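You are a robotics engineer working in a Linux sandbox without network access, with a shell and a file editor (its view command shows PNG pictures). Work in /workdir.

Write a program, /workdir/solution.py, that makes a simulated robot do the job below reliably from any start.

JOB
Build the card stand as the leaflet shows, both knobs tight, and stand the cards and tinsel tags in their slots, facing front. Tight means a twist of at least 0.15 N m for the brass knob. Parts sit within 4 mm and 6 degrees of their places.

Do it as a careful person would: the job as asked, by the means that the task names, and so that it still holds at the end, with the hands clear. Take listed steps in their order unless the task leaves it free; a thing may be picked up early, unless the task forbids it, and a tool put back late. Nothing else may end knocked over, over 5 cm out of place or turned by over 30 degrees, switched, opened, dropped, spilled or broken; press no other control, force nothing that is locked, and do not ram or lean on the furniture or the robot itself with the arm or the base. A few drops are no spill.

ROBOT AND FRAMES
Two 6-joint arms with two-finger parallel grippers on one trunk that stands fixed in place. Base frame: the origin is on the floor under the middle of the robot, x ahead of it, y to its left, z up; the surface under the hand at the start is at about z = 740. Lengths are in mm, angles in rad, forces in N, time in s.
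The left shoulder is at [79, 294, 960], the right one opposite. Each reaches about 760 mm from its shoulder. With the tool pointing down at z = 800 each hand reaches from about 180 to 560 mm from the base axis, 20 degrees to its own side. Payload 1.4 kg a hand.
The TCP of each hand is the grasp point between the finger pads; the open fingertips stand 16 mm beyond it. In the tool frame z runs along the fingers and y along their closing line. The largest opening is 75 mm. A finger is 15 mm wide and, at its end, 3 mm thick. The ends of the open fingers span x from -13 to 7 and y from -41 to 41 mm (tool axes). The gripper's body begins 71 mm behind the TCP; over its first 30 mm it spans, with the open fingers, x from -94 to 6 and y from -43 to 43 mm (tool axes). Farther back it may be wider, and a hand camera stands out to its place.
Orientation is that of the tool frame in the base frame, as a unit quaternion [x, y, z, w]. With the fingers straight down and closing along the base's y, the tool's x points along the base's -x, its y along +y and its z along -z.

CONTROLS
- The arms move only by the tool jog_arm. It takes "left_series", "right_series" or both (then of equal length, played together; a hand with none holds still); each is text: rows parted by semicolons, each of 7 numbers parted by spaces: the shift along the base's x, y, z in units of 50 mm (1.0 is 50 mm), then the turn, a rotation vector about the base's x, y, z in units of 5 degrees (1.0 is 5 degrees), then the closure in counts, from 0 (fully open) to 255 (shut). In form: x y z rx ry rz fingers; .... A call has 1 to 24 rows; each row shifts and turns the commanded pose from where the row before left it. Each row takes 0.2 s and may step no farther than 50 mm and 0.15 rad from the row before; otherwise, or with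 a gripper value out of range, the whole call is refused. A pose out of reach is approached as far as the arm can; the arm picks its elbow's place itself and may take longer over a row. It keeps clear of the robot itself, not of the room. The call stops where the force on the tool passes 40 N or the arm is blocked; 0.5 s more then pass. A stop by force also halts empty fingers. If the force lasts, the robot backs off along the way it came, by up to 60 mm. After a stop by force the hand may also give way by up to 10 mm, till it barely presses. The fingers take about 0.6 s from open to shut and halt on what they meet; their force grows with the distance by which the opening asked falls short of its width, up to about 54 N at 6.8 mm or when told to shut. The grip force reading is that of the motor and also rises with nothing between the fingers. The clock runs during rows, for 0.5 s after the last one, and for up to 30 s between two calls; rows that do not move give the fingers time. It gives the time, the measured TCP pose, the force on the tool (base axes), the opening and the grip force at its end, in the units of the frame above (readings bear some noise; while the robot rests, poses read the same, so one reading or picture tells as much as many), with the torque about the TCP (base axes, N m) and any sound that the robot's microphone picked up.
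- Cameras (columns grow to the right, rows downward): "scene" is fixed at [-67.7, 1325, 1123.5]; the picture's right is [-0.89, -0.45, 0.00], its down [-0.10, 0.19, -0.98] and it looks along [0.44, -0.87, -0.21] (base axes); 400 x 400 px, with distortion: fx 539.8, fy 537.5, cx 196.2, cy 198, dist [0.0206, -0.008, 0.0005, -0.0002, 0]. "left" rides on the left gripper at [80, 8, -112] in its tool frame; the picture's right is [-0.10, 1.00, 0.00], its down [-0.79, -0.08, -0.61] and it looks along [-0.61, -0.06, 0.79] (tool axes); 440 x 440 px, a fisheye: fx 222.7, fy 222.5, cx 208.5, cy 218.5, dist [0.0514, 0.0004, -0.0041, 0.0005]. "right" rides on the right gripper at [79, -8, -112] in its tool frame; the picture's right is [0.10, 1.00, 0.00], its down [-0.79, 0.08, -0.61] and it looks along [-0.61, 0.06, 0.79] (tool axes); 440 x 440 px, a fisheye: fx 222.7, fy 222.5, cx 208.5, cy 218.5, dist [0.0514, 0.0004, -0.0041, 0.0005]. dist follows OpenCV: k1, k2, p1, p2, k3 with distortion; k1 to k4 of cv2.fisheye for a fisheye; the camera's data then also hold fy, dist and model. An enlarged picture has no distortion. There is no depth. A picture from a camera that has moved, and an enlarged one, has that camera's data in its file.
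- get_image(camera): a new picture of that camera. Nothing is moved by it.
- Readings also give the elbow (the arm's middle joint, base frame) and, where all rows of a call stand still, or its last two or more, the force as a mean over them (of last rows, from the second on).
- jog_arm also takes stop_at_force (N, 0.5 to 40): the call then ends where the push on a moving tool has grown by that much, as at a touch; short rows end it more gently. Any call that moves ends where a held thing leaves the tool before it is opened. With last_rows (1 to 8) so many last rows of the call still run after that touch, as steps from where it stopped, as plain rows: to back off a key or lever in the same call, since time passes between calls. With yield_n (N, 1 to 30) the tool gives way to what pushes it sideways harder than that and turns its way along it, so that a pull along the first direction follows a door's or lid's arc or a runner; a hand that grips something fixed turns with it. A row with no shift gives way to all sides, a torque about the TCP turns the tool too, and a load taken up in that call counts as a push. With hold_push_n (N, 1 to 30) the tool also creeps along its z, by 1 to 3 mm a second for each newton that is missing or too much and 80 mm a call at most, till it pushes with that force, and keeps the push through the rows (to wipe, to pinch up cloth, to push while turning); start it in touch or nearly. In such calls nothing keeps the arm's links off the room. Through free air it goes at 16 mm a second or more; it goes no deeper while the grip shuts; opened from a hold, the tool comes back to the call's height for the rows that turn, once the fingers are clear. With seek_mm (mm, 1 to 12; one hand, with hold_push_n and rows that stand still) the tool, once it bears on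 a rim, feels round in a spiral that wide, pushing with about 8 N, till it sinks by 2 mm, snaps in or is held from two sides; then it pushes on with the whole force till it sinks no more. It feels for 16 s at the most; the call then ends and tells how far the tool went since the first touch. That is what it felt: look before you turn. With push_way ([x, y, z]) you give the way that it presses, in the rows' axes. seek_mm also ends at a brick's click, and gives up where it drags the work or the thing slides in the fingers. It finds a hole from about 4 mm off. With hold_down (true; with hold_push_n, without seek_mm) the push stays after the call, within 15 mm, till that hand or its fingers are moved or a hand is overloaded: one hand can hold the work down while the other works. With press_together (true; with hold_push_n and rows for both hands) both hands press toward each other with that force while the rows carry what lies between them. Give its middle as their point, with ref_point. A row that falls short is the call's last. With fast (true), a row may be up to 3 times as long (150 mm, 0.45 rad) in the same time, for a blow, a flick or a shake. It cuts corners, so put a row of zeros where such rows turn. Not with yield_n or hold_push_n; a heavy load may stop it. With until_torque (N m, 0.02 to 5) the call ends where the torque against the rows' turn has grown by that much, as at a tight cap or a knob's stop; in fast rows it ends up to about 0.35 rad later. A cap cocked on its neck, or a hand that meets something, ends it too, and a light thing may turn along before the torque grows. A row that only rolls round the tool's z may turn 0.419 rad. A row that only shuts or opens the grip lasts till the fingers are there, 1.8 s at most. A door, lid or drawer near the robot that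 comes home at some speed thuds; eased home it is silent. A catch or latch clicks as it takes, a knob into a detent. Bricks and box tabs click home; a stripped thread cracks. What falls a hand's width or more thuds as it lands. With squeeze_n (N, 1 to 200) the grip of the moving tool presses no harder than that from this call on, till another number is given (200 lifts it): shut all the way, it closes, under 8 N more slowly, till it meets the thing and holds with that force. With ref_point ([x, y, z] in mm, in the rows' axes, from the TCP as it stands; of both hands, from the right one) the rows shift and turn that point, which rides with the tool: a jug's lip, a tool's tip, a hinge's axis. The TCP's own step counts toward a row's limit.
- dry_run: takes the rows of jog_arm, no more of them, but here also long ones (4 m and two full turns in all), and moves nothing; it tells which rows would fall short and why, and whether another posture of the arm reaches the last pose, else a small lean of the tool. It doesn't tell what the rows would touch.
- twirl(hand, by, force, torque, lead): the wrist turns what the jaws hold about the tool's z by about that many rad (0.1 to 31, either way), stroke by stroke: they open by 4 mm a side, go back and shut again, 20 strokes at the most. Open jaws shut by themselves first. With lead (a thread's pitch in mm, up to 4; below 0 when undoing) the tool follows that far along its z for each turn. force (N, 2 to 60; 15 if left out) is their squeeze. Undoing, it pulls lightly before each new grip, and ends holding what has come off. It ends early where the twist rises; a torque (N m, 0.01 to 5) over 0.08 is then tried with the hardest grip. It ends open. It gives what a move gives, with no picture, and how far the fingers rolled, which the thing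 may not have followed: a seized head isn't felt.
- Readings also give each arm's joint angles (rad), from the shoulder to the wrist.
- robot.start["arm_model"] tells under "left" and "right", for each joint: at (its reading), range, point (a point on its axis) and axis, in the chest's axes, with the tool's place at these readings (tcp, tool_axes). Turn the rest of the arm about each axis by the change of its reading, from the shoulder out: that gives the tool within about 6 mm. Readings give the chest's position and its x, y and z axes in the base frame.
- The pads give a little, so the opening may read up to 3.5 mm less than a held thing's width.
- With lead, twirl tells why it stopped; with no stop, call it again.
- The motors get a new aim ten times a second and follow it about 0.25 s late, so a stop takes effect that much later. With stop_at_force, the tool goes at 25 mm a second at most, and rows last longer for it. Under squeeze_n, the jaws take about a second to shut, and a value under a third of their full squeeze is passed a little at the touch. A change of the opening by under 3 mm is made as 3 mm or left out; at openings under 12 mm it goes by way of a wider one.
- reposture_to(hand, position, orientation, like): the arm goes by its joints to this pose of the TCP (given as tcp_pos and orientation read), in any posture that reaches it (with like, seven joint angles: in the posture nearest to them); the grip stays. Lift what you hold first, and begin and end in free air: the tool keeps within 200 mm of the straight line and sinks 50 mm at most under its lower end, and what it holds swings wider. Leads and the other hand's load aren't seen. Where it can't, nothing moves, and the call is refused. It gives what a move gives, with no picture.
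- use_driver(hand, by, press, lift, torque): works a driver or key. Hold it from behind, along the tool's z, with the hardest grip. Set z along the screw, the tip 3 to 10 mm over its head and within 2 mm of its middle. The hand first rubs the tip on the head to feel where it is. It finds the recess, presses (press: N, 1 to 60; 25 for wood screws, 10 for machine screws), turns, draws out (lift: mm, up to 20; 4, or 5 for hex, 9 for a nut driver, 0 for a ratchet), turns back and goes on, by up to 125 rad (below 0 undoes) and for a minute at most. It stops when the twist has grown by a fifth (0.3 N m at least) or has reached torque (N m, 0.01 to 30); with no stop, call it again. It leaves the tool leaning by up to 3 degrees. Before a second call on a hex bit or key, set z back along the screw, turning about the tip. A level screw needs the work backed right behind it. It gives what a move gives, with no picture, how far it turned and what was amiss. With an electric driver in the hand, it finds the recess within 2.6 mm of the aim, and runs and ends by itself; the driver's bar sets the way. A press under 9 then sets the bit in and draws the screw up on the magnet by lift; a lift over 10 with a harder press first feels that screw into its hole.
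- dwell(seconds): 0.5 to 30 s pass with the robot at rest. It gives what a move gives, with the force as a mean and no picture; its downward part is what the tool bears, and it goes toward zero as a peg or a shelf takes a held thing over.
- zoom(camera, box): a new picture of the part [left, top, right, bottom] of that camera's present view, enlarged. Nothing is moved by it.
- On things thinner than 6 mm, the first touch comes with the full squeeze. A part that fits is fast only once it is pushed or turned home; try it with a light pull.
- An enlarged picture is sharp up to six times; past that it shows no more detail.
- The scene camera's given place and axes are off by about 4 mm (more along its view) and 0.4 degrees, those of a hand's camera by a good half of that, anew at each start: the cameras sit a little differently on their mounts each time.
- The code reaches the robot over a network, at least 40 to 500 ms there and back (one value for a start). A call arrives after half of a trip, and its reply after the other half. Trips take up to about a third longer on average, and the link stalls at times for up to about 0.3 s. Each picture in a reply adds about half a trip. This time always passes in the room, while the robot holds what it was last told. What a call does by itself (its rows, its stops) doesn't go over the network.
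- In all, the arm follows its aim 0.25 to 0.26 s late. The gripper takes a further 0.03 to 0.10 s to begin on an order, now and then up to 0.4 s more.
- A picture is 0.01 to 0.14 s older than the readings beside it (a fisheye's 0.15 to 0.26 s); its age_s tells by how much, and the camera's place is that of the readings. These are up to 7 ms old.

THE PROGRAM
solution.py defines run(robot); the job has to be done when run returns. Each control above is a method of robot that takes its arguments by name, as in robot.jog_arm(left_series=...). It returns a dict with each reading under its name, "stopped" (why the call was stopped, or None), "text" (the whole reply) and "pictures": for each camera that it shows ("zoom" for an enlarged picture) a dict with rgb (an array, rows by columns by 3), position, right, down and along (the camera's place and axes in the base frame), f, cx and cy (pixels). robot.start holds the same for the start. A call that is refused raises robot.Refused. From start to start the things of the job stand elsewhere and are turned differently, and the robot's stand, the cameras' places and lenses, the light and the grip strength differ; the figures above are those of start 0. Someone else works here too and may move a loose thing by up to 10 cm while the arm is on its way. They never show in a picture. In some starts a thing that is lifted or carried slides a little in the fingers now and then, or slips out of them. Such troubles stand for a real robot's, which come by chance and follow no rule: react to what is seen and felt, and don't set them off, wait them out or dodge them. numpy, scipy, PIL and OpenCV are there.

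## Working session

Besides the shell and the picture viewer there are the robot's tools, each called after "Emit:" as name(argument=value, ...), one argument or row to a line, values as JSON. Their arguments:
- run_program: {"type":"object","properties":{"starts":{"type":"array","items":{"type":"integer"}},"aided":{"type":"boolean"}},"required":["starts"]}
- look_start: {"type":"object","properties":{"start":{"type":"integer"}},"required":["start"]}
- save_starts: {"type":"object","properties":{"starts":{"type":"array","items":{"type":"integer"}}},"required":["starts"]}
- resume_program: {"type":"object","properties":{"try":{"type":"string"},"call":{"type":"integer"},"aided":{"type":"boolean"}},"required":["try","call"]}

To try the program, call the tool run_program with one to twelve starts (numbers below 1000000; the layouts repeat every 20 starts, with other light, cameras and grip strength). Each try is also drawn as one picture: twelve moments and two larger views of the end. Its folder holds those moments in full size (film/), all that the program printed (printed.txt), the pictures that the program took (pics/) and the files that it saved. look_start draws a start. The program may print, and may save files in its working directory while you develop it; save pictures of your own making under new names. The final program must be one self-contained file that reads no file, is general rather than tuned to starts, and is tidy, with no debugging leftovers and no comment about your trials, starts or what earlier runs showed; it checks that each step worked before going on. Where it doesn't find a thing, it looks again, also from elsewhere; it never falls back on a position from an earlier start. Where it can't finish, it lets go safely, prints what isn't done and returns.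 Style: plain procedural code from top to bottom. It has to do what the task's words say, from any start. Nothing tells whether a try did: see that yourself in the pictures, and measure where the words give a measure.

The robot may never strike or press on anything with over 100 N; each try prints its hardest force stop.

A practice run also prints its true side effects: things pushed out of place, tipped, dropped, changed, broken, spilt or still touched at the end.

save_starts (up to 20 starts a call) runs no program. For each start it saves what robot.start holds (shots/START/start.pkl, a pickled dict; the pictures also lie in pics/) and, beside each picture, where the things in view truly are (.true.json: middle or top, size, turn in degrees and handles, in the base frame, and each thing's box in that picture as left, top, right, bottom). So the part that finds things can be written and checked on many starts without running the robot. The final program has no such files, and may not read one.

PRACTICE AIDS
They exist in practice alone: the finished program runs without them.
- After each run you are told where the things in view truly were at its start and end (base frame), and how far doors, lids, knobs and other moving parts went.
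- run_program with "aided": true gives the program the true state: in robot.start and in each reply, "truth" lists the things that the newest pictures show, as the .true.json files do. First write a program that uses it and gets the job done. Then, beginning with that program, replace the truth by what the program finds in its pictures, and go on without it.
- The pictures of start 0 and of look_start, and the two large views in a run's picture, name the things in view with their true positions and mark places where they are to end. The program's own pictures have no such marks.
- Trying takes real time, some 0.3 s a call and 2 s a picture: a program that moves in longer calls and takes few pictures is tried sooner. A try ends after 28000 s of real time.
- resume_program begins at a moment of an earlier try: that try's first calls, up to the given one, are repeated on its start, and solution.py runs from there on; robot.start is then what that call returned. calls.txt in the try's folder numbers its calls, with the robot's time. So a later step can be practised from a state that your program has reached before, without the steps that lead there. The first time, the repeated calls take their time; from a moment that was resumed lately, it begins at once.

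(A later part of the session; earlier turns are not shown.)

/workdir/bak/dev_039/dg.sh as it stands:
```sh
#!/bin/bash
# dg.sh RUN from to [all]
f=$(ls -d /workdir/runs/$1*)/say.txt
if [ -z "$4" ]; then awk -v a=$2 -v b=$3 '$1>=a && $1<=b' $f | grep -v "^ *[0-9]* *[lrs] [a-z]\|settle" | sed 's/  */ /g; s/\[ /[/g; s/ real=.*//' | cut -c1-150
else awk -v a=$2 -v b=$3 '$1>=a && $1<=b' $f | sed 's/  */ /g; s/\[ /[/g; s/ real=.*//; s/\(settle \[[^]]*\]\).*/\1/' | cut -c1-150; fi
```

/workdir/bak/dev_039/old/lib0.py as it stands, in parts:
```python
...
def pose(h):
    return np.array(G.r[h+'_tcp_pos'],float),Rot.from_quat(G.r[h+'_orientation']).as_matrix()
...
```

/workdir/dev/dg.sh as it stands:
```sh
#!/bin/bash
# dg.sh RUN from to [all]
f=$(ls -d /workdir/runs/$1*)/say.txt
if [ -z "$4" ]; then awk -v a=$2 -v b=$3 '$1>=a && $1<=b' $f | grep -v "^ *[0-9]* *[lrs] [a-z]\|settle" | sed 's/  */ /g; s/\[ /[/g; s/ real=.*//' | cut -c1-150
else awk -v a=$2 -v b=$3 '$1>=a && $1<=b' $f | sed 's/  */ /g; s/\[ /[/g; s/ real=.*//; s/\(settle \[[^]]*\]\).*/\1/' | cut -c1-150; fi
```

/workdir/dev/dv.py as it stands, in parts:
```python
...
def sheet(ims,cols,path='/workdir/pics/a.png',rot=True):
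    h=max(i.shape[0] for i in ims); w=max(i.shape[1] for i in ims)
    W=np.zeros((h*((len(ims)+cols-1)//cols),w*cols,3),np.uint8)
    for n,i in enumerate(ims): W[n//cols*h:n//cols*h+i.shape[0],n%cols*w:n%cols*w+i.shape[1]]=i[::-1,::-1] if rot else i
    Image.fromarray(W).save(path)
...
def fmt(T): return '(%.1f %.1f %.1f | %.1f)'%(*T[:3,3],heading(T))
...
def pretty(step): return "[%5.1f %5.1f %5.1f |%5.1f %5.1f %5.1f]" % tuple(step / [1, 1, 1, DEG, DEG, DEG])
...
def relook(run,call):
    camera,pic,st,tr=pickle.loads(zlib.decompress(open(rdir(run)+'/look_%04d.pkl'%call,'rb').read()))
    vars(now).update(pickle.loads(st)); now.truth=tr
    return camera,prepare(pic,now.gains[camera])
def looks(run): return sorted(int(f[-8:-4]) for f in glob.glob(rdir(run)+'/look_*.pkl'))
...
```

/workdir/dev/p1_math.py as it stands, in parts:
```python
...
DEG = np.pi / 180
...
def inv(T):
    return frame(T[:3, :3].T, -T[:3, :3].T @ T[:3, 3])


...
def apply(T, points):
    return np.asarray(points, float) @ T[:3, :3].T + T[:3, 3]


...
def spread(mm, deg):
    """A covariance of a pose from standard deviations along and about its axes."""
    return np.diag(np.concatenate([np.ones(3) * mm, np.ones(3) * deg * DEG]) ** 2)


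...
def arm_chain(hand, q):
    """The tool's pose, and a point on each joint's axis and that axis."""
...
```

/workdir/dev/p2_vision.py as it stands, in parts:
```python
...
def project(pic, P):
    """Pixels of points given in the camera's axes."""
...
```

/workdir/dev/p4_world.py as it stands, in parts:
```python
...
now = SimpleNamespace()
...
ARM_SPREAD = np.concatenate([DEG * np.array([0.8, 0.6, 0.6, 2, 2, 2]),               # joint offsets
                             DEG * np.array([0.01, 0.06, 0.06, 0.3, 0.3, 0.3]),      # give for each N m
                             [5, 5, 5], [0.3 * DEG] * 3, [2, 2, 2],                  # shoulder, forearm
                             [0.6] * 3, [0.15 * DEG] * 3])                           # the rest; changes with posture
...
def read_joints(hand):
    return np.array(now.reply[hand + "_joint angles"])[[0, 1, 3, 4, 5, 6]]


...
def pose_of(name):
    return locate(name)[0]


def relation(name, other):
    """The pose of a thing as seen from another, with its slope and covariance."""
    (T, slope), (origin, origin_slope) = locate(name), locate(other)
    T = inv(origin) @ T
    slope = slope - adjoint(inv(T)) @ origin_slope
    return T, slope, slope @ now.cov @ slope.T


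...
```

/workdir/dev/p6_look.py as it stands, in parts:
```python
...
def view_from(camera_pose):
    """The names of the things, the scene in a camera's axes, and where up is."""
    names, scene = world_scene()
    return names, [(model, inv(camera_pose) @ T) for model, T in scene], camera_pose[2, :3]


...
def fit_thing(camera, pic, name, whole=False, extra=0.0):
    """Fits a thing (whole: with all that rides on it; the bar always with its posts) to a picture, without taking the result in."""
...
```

View /workdir/pics/a.png

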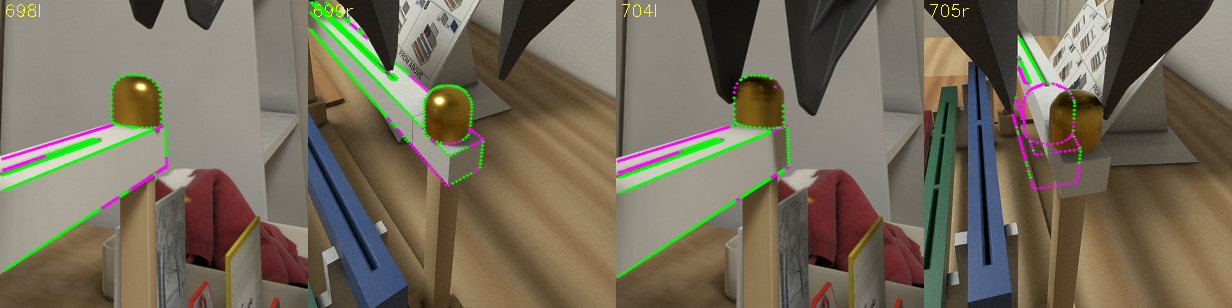

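```bash
cd /workdir/dev; ./dg.sh 046_start112 540 705 all | grep " [lr] \(bar\|knob\|base\)\|== \|TROUBLE" | cut -c1-100 | tail -32; python3 - <<'E'
exec(open('/workdir/dev/dv.py').read())
for c in (698,699,704,705):
    cam,pic=relook('046_start112',c)
    print(c,cam,'knob in bar',now.things['knob 1'].pose[:3,3],'bar',fmt(inv(pose_of('base'))@pose_of('bar')),'sd',pretty(np.sqrt(np.diag(relation('knob 1',cam+' camera')[2]))))
    for n in ('knob 1','bar'):
        for e in (2,6):
            f=fit_thing(cam,pic,n,n=='bar',spread(e,0.5)); print('   ',n,e,'m%.2f w%.0f'%(f.matched,f.weight),pretty(f.step))
print(now.arms['right'].error*np.r_[[57.3]*6,[1]*(len(ARM_SPREAD)-6)])
E
sed -n '1,27p;/^def arm_truth/,/^def pose_of/p' p4_world.py
```

```text
 692 TROUBLE knob 1 stopped in row 5 (right hand): the held thing left the tool; the commanded pose 
 694 r base m0.85 w209.4 c0.58 [-0.5 1.4 0.3 | -0.2 -0.3 -0.0] 
 696 r base m0.69 w42.8 c0.50 [-9.5 3.7 -1.1 | 0.1 0.2 0.8] 
 696 r knob 1 m0.99 w16.9 c0.66 [-1.9 -0.8 -1.0 | 0.8 0.5 -0.2] 
 696 == do_step knob 1 t=1602
 696 == tighten knob 1 t=1602
 698 l bar m0.71 w43.5 c0.90 [6.1 -1.0 -0.0 | 0.1 0.6 -0.4] 
 698 l knob 1 m1.00 w13.4 c0.79 [-0.9 0.8 -0.2 | -0.1 -0.6 -0.7] 
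 699 r bar m0.91 w45.5 c0.84 [1.1 -0.8 0.6 | 0.1 -0.4 0.5] 
 699 r knob 1 m0.89 w18.1 c0.68 [-0.4 -0.6 -0.0 | 0.4 -0.0 0.3] 
698 left knob in bar [  -0.37 -148.58   21.53] bar (74.0 -7.0 193.8 | -0.6) sd [  2.7   2.3   0.4 |  1.0   1.2   2.1]
    knob 1 2 m1.00 w15 [  3.2   3.1  -0.1 |  0.6  -0.3   0.4]
    knob 1 6 m1.00 w15 [  3.0   4.0   0.0 |  0.8  -0.3   0.4]
    bar 2 m0.74 w62 [  5.5  -0.4   0.6 |  0.3  -0.1  -0.4]
    bar 6 m0.75 w62 [  5.8  -1.0   0.4 |  0.3  -0.1  -0.4]
699 right knob in bar [  -0.6  -148.62   21.46] bar (78.1 -7.3 193.8 | -0.8) sd [  1.0   1.6   0.8 |  0.8   0.9   2.0]
    knob 1 2 m0.96 w18 [  1.2  -2.0  -0.0 |  0.1   0.2  -0.2]
    knob 1 6 m0.95 w18 [  0.8  -2.6   0.6 |  0.3   0.0  -0.0]
    bar 2 m0.88 w64 [  1.0  -0.4   0.9 |  0.4  -0.7   0.7]
    bar 6 m0.88 w64 [  1.0  -0.4   0.9 |  0.4  -0.7   0.7]
704 left knob in bar [  -0.66 -148.75   21.39] bar (78.7 -8.3 193.9 | -0.5) sd [  0.4   1.0   0.2 |  0.8   0.8   2.0]
    knob 1 2 m0.89 w13 [ -0.6   2.1   0.1 | -0.1  -0.3  -0.4]
    knob 1 6 m0.93 w12 [ -1.3   4.4   0.4 |  0.3  -0.3  -0.2]
    bar 2 m0.75 w60 [  0.2   0.0   0.1 |  0.1   0.2  -0.0]
    bar 6 m0.75 w60 [  0.2  -0.1   0.1 |  0.1   0.2  -0.0]
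705 right knob in bar [  -0.66 -148.75   21.39] bar (78.7 -8.3 193.9 | -0.5) sd [  0.8   1.0   0.8 |  0.8   0.8   2.0]
    knob 1 2 m0.28 w18 [  2.1   0.1   2.1 | -0.0   0.1  -0.0]
    knob 1 6 m0.65 w18 [ 11.8  -3.3  -8.0 |  0.1   0.2  -0.7]
    bar 2 m0.38 w54 [ -0.1  -1.2  -0.5 |  0.4  -0.5  -0.2]
    bar 6 m0.86 w69 [ 12.0  -9.7   1.9 |  0.7  -0.7  -0.5]
[-1.06 -0.26  0.26  5.42  0.3   2.59  0.    0.   -0.    0.01  0.    0.    7.34 -1.43 -5.42  0.   -0.   -0.   -0.21  1.57 -1.56  0.02  0.03  0.01 -0.    0.    0.  ]


# ---------------------------------------------------------------- what is known of the world
# One Kalman filter holds the errors of both arms and the pose of each thing and camera on its parent.

now = SimpleNamespace()
PAD = shift(0, 0, 8)        # the middle of the pads, in the tool
ARM_SPREAD = np.concatenate([DEG * np.array([0.8, 0.6, 0.6, 2, 2, 2]),               # joint offsets
                             DEG * np.array([0.01, 0.06, 0.06, 0.3, 0.3, 0.3]),      # give for each N m
                             [5, 5, 5], [0.3 * DEG] * 3, [2, 2, 2],                  # shoulder, forearm
                             [0.6] * 3, [0.15 * DEG] * 3])                           # the rest; changes with posture


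def add_state(cov):
    n = len(now.cov)
    now.cov = block_diag(now.cov, cov)
    return slice(n, len(now.cov))


def add_thing(name, kind, parent, pose, cov):
    now.things[name] = SimpleNamespace(kind=kind, parent=parent, pose=pose, at=add_state(cov), done=False)


def read_pose(hand):
    return frame(Rotation.from_quat(now.reply[hand + "_orientation"]).as_matrix(), now.reply[hand + "_tcp_pos"])


def arm_truth(hand, q):
    """Where the tool truly is at these readings, and its step for each of the arm's errors."""
    error = now.arms[hand].error
    T, points, axes = arm_chain(hand, q)
    middles = [points[0], (points[1] + points[2]) / 2, (points[2] + points[3]) / 2, (points[3] + points[4]) / 2,
               points[4], apply(T, (-44, 0, -115))]
    mass = np.array([0, 1.4, 1.0, 0.45, 0.4, 0.7])
    torque = np.array([np.cross(mass[j:] @ (middles[j:] - points[j]), (0, 0, -0.00981)) @ axes[j] for j in range(6)])
    q = q + error[:6] + error[6:12] * torque
    T, J = arm_pose(hand, q), arm_jacobian(hand, q)
    forearm = turn_z(-SIDE[hand] * q[0] / DEG) @ turn_y((q[1] + q[2]) / DEG)
    slope = np.hstack([J, J * torque, adjoint(inv(T) @ shift(*points[0])), adjoint(inv(T) @ forearm)[:, :3], np.eye(6)])
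    return T @ step_pose(slope[:, 12:] @ error[12:]), slope


def locate(name):
    """The pose of a thing or hand, and its step for each entry of the filter's state."""
    slope = np.zeros((6, len(now.cov)))
    if name is None:
        return np.eye(4), slope
    if name in HANDS:
        q = read_joints(name)
        T, slope[:, now.arms[name].at] = arm_truth(name, q)
        return T @ inv(arm_pose(name, q)) @ read_pose(name), slope
    thing = now.things[name]
    T, slope = locate(thing.parent)
    slope = adjoint(inv(thing.pose)) @ slope
    slope[:, thing.at] = np.eye(6)
    return T @ thing.pose, slope


def pose_of(name):
```

```bash
cd /workdir/dev; cat > j1.py <<'E'
exec(open('/workdir/dev/dv.py').read())
run='046_start112'
def torques(hand,q):
    T, points, axes = arm_chain(hand, q)
    middles = [points[0], (points[1] + points[2]) / 2, (points[2] + points[3]) / 2, (points[3] + points[4]) / 2, points[4], apply(T, (-44, 0, -115))]
    mass = np.array([0, 1.4, 1.0, 0.45, 0.4, 0.7])
    return np.array([np.cross(mass[j:] @ (middles[j:] - points[j]), (0, 0, -0.00981)) @ axes[j] for j in range(6)])
for c in [c for c in looks(run) if 540<c<870]:
    cam,pic=relook(run,c)
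    if cam!='right': continue
    f=max((fit_thing(cam,pic,'bar',True,spread(e,e/4)) for e in (2,6,10)),key=lambda f:f.merit)
    if c in (705,727,846,696,699,694) or c<680 and c%2:
        print(c,read_joints(cam),torques(cam,read_joints(cam))[3:],'m%.2f w%.0f'%(f.matched,f.weight),pretty(f.step))
ims=[]
for c in (704,845):
    cam,pic=relook(run,c)
    names,scene,up=view_from(pose_of('left camera'))
    im=cv2.resize(pic['rgb'],None,fx=1.3,fy=1.3)
    m,T=scene[len(names)+6]
    for a,b in apply(T,m['edges']):
        uv=project(pic,np.array([a,b]))*1.3
        if (a[2]>10 and b[2]>10): cv2.line(im,tuple(uv[0].astype(int)),tuple(uv[1].astype(int)),(0,255,0),1)
    ims.append(im)
sheet(ims,2)
E
python3 j1.py
```

```text
545 [ 0.27  0.84  0.61  1.28  1.18 -0.93] [ 0.5   0.13 -0.  ] m0.80 w68 [ 12.1  -9.3   2.5 |  0.6  -0.3  -1.0]
581 [ 0.27  0.85  0.59  1.29  1.18 -0.94] [ 0.51  0.13 -0.  ] m0.83 w68 [ 12.2  -7.7   2.1 |  1.0  -0.4  -0.8]
637 [ 0.27  0.84  0.63  1.26  1.18 -0.93] [ 0.51  0.13 -0.  ] m0.80 w66 [ 11.2  -5.5   2.2 |  1.4  -0.6  -0.7]
655 [ 0.27  0.84  0.61  1.28  1.18 -0.93] [ 0.51  0.13 -0.  ] m0.79 w67 [ 12.3  -6.2   1.3 |  1.1  -0.4  -0.8]
694 [0.62 0.21 1.87 0.44 1.76 0.22] [ 0.75 -0.06 -0.  ] m0.91 w19 [-10.7   6.9   2.4 |  0.5  -0.5   1.0]
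696 [ 0.29  0.28  1.28  0.72  1.47 -0.07] [0.99 0.02 0.  ] m0.75 w43 [ -8.5   5.2  -1.9 |  0.3  -0.1   1.2]
699 [ 0.28  0.62  0.85  1.15  1.3  -0.58] [ 0.64  0.08 -0.  ] m0.90 w63 [  1.2   0.5   0.9 |  0.9  -1.2   0.9]
705 [ 0.28  0.82  0.65  1.26  1.18 -0.93] [ 0.51  0.13 -0.  ] m0.88 w68 [ 11.8  -9.5   2.6 |  1.1  -0.9  -0.4]
727 [ 0.28  0.81  0.67  1.25  1.18 -0.93] [ 0.51  0.13 -0.  ] m0.86 w66 [ 10.4 -10.4   5.2 |  1.8  -0.9  -0.0]
846 [ 0.3   0.71  0.86  1.08  1.24 -0.74] [ 0.61  0.1  -0.  ] m0.84 w57 [  3.8  -4.6   2.0 |  0.4  -0.3  -0.5]
```

View /workdir/pics/a.png

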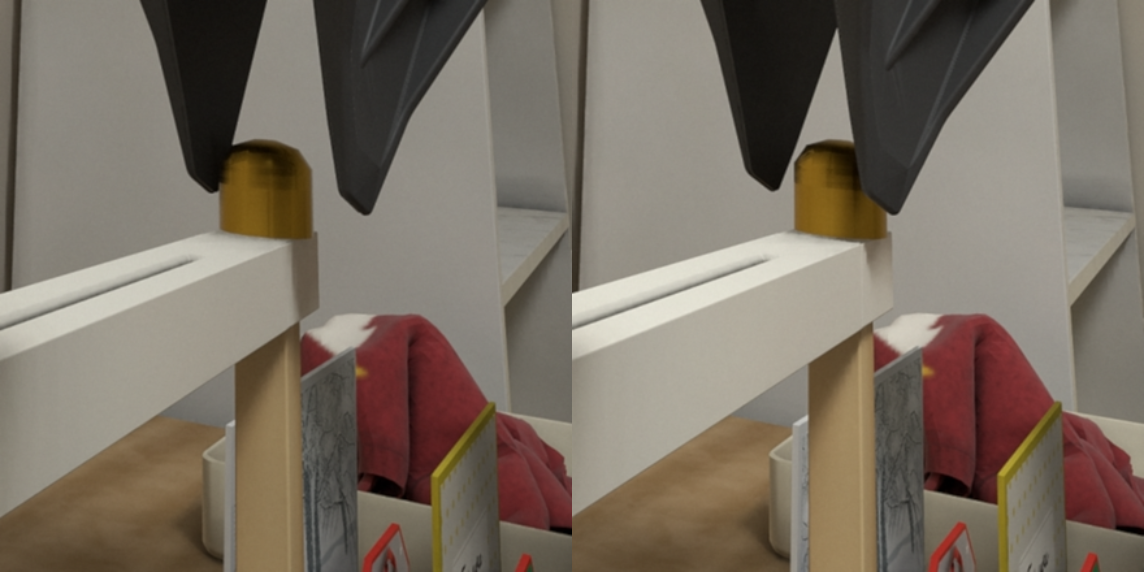

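```bash
cd /workdir/dev; cat > j2.py <<'E'
exec(open('/workdir/dev/dv.py').read())
run=sys.argv[1]; last=None
for c in [c for c in looks(run) if int(sys.argv[2])<=c<=int(sys.argv[3])]:
    cam,pic=relook(run,c)
    row=np.r_[pose_of('base')[:2,3],pose_of('bar')[:2,3]]
    if last is None or np.abs(row-last).max()>2.5:
        e=now.arms['right'].error
        print(c,cam[0],'base',fmt(pose_of('base')),'bar',pose_of('bar')[:2,3].round(0),'q',read_joints('right').round(1),'e',(e[:6]/DEG).round(1),e[12:15].round(0))
        last=row
E
python3 j2.py 046_start112 330 900; ./dg.sh 046_start112 480 548 all | grep -v settle | cut -c1-100 | head -40
```

```text
344 l base (466.1 15.5 740.3 | 0.1) bar [533.  17.] q [ 0.4  0.3  1.6  0.2  0.8 -0.4] e [-1.  -0.5  0.6  4.9  0.3  2.6] [ 7. -1. -2.]
466 l base (466.0 15.5 740.4 | 0.1) bar [539.  13.] q [ 0.3  0.6  0.9  1.1  1.3 -0.6] e [-1.  -0.5  0.6  4.8  0.3  2.6] [ 7. -1. -2.]
469 r base (466.4 15.5 740.5 | 0.1) bar [536.  12.] q [ 0.3  0.6  1.   1.   1.3 -0.6] e [-1.  -0.4  0.5  5.   0.3  2.6] [ 7. -1. -3.]
485 l base (466.3 15.0 740.5 | 0.1) bar [537.  16.] q [ 0.3  0.6  1.   1.   1.3 -0.6] e [-1.1 -0.4  0.5  5.   0.3  2.6] [ 7. -1. -3.]
502 l base (466.4 15.1 740.5 | 0.1) bar [540.  14.] q [ 0.3  0.7  0.9  1.1  1.3 -0.6] e [-1.1 -0.4  0.5  5.   0.3  2.6] [ 7. -1. -3.]
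508 l base (466.7 15.1 740.5 | 0.1) bar [537.  13.] q [0.4 0.9 0.5 1.4 1.9 0.8] e [-1.  -0.3  0.4  5.1  0.3  2.6] [ 7. -1. -4.]
518 l base (466.7 15.1 740.5 | 0.1) bar [550.   9.] q [ 0.3  0.7  0.7  1.2  1.3 -0.6] e [-1.  -0.3  0.4  5.1  0.3  2.6] [ 7. -2. -4.]
522 l base (466.9 15.0 740.6 | 0.1) bar [544.   6.] q [ 0.3  0.7  0.7  1.2  1.3 -0.6] e [-1.1 -0.3  0.3  5.2  0.3  2.6] [ 7. -2. -4.]
529 l base (466.8 15.4 740.6 | 0.1) bar [543.   9.] q [0.4 0.9 0.5 1.3 2.  0.8] e [-1.1 -0.3  0.3  5.3  0.3  2.6] [ 7. -1. -5.]
698 l base (457.6 19.8 740.6 | 0.4) bar [532.  13.] q [ 0.3  0.6  0.9  1.2  1.3 -0.6] e [-1.1 -0.3  0.3  5.4  0.3  2.6] [ 7. -1. -5.]
699 r base (459.6 20.3 740.5 | 0.0) bar [538.  13.] q [ 0.3  0.6  0.9  1.2  1.3 -0.6] e [-1.1 -0.2  0.3  5.4  0.3  2.6] [ 7. -2. -5.]
718 r base (462.7 18.8 740.5 | 0.2) bar [542.  11.] q [ 0.2  0.   1.9  0.2  1.1 -0.3] e [-1.  -0.2  0.3  5.7  0.1  2.7] [ 7. -1. -5.]
720 l base (456.7 24.3 740.5 | -0.2) bar [535.  15.] q [ 0.3  0.6  0.9  1.1  1.3 -0.6] e [-1.  -0.2  0.3  5.8  0.2  2.5] [ 7. -1. -5.]
721 r base (458.0 24.0 740.5 | -0.3) bar [537.  14.] q [ 0.3  0.6  0.9  1.1  1.3 -0.6] e [-1.1 -0.2  0.3  5.7  0.2  2.5] [ 7. -1. -5.]
740 r base (462.1 19.2 740.6 | 0.1) bar [541.   9.] q [0.5 0.4 1.2 0.9 2.1 0.7] e [-1.  -0.2  0.3  5.8  0.1  2.7] [ 7. -1. -5.]
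742 l base (456.4 28.2 740.6 | -1.9) bar [535.  16.] q [ 0.3  0.6  0.9  1.1  1.3 -0.5] e [-1.1 -0.2  0.3  5.9 -0.   2.6] [ 7. -1. -5.]
748 l base (455.6 26.7 740.6 | -1.4) bar [536.  12.] q [ 0.3  0.8  0.6  1.3  1.2 -1. ] e [-1.1 -0.3  0.3  6.   0.1  2.6] [ 7. -1. -5.]
761 r base (461.0 20.8 740.6 | -0.0) bar [541.   8.] q [0.4 0.2 1.5 0.6 2.  0.5] e [-1.  -0.3  0.2  6.  -0.2  2.8] [ 7. -1. -5.]
763 l base (453.4 29.9 740.6 | -2.1) bar [532.  15.] q [ 0.3  0.6  0.9  1.2  1.3 -0.6] e [-1.  -0.3  0.2  6.  -0.3  2.7] [ 7. -1. -5.]
783 r base (461.4 21.5 740.6 | -0.2) bar [540.  11.] q [0.6 0.1 1.8 0.4 2.3 0.7] e [-1.  -0.2  0.2  5.9 -0.4  2.8] [ 7. -1. -5.]
785 l base (457.0 28.5 740.6 | -2.6) bar [534.  15.] q [ 0.3  0.6  0.9  1.1  1.3 -0.6] e [-1.1 -0.2  0.2  6.  -0.5  2.8] [ 8. -1. -5.]
805 r base (460.8 21.6 740.6 | 0.0) bar [539.  13.] q [0.3 0.3 1.3 0.7 1.6 0. ] e [-1.  -0.3  0.1  5.9 -0.4  2.7] [ 7. -1. -5.]
807 l base (453.8 29.0 740.6 | -1.5) bar [531.  18.] q [ 0.3  0.6  0.9  1.2  1.3 -0.6] e [-1.  -0.2  0.1  5.8 -0.4  2.5] [ 7. -1. -5.]
808 r base (455.4 28.3 740.6 | -1.7) bar [533.  16.] q [ 0.3  0.6  0.9  1.2  1.3 -0.6] e [-1.  -0.2  0.1  5.7 -0.3  2.6] [ 8. -1. -5.]
837 r base (462.8 23.4 740.6 | -0.1) bar [543.  14.] q [ 0.3  0.5  1.1  0.9  1.4 -0.2] e [-0.9 -0.2  0.1  5.9 -0.4  2.6] [ 7. -0. -4.]
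839 l base (458.1 25.9 740.6 | -0.5) bar [538.  16.] q [ 0.3  0.6  0.9  1.2  1.3 -0.6] e [-0.9 -0.2  0.1  5.8 -0.3  2.6] [ 7. -0. -5.]
892 r base (460.1 21.7 740.6 | -0.5) bar [536.  15.] q [ 0.   0.8  1.   1.2  1.6 -1.6] e [-1.  -0.3  0.1  5.9 -0.   2.4] [ 7. -1. -4.]
 480 gap r [14.4 6.3 34.8] -0.5 ['m0.94 w16', 'm0.26 w35'] []
 482 circle 0 [2.6 -1.5 30. ] ang -0.7 j6 -0.05 -0.09 24.0 
 484 r bar m0.83 w66.2 c0.89 [1.1 5.8 0.7 | 0.1 0.7 -0.0] 
 484 r knob 1 m0.92 w17.0 c0.49 [-0.3 -0.4 -0.2 | 0.1 -0.2 -0.0] 
 485 l bar m0.88 w52.8 c0.95 [-1.0 -2.5 -0.0 | -0.3 -0.0 -0.0] 
 485 l knob 1 m0.88 w12.4 c0.74 [0.5 0.5 -0.8 | 0.5 -0.4 -0.0] 
 489 glide [-1.5 1.7 8.7 | 0.1 -0.0 -0.0] [8.7 8.7] [1.9, 1.0, 1.5]
 490 glide [-4.0 -0.1 8.5 | -0.1 0.0 -0.0] [8.5 8.5] [4.0, 1.5, 1.6]
 491 circle -85 [-2.9 4.4 6.5] ang -84.2 j6 0.03 0.05 24.0 
 492 circle -85 [1.8 3.2 21.8] ang -84.7 j6 0.03 0.02 24.0 
 493 gap l [-0.1 3. 23.4] -0.3 ['m0.21 w9', 'm0.90 w54'] []
 494 gap r [-2.1 3.9 5.9] -0.5 ['m0.90 w16', 'm0.41 w25'] []
 495 circle -85 [11.8 6.6 29.5] ang -84.6 j6 0.03 0.06 24.0 
 496 gap l [10.2 7.2 27.5] -0.3 ['m0.22 w10', 'm0.90 w54'] []
 497 gap r [12.3 5.6 33.7] -0.5 ['m0.98 w16', 'm0.33 w34'] []
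 499 circle 0 [2.2 -0.3 30.1] ang -0.5 j6 -0.05 -0.05 24.0 
 501 r bar m0.84 w67.6 c0.87 [5.2 -0.5 -0.7 | -0.0 0.3 -0.3] 
 501 r knob 1 m0.92 w17.0 c0.53 [-0.2 -0.3 0.2 | 0.1 -0.1 -0.0] 
 502 l bar m0.84 w52.2 c0.92 [-3.4 -1.2 -0.5 | -0.2 -0.1 0.3] 
 502 l knob 1 m0.83 w12.4 c0.74 [0.4 0.6 -0.8 | 0.5 -0.4 -0.0] 
 504 glide [-0.4 0.2 8.9 | -0.0 -0.3 0.0] [8.9 8.9] [6.5, 1.4, 2.9]
 505 glide [-2.7 -0.9 8.0 | -0.1 0.2 0.1] [8. 8.] [-3.6, -1.6, -2.7]
 506 circle -80 [0. 1. 8.6] ang -79.7 j6 0.04 0.01 24.0 
 507 circle -80 [3.7 1.1 22.4] ang -79.7 j6 0.04 0.06 24.0 
 508 gap l [3.8 0.8 21.2] -0.3 ['m0.26 w10', 'm0.90 w53'] []
 509 gap r [2.7 1.4 4.4] -0.6 ['m0.92 w17', 'm0.43 w24'] []
 510 circle -80 [2.5 2.6 27.3] ang -79.6 j6 0.03 0.02 24.0 
 511 gap l [1.2 2.3 25.3] -0.3 ['m0.32 w10', 'm0.89 w53'] []
 512 gap r [2.3 1.4 36.7] -0.5 ['m0.93 w17', 'm0.24 w33'] []
 514 circle 0 [3.3 -1.1 31.3] ang -0.5 j6 -0.05 -0.06 24.0 
 517 r bar m0.66 w68.1 c0.88 [13.4 -4.0 1.2 | 0.2 -2.3 -1.1] 
 517 r knob 1 m0.92 w19.0 c0.52 [-0.5 -0.6 0.5 | 0.3 -0.2 0.0] 
 518 l bar m0.26 w51.9 c0.65 [-0.0 1.0 -0.9 | 0.1 -0.0 0.2] BAD
 518 l knob 1 m0.71 w10.3 c0.55 [-7.6 -8.2 -6.8 | 1.7 -1.5 -0.0] 
 518 doubt 2.130029297546248
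 520 l bar m0.77 w52.4 c0.89 [-6.9 -3.1 -6.0 | -1.9 1.4 -0.8] 
 520 l knob 1 m0.90 w13.8 c0.80 [2.5 2.8 6.3 | -1.5 1.1 0.0] 
 520 doubt 2.1484023636272203
 522 l bar m0.97 w35.2 c0.88 [0.2 2.6 4.2 | 1.1 -0.1 0.5] 
 522 l knob 1 m1.00 w 5.7 c0.61 [3.2 4.4 -1.9 | -0.7 0.6 0.1] 
```

```bash
cd /workdir; ls; ls dev; wc -l dev/p[1-9]_*.py; df -h /workdir | tail -1
```

```text
__pycache__
bak
dev
pics
runs
shots
solution.py
start0
cards.py
crop.py
devlib.py
dg.sh
dv.py
e1.py
e2.py
ed.py
er.py
gl.sh
harness.py
j1.py
j2.py
jumps.py
k1.py
k2.py
k3.py
k4.py
k5.py
k6.py
kn.py
kp.py
lg.py
lk.py
mk.py
mont.py
near.py
old
p1_math.py
p2_vision.py
p3_models.py
p4_world.py
p5_motion.py
p6_look.py
p7_grips.py
p8_job.py
p9_run.py
q3.py
raw.py
reg.py
s1.py
s2.py
sl.py
st.py
t.py
t1.py
t2.py
t3.py
t4.py
t5.py
t6.py
t7.py
t8.py
tt.py
why.py
x1.py
x2.py
x3.py
x4.py
x5.py
x6.py
x7.py
x8.py
x9.py
   154 dev/p1_math.py
   308 dev/p2_vision.py
   101 dev/p3_models.py
   190 dev/p4_world.py
   288 dev/p5_motion.py
   363 dev/p6_look.py
   312 dev/p7_grips.py
   622 dev/p8_job.py
    50 dev/p9_run.py
  2388 total
/dev/vda        252G  7.1G   75G   9% /
```

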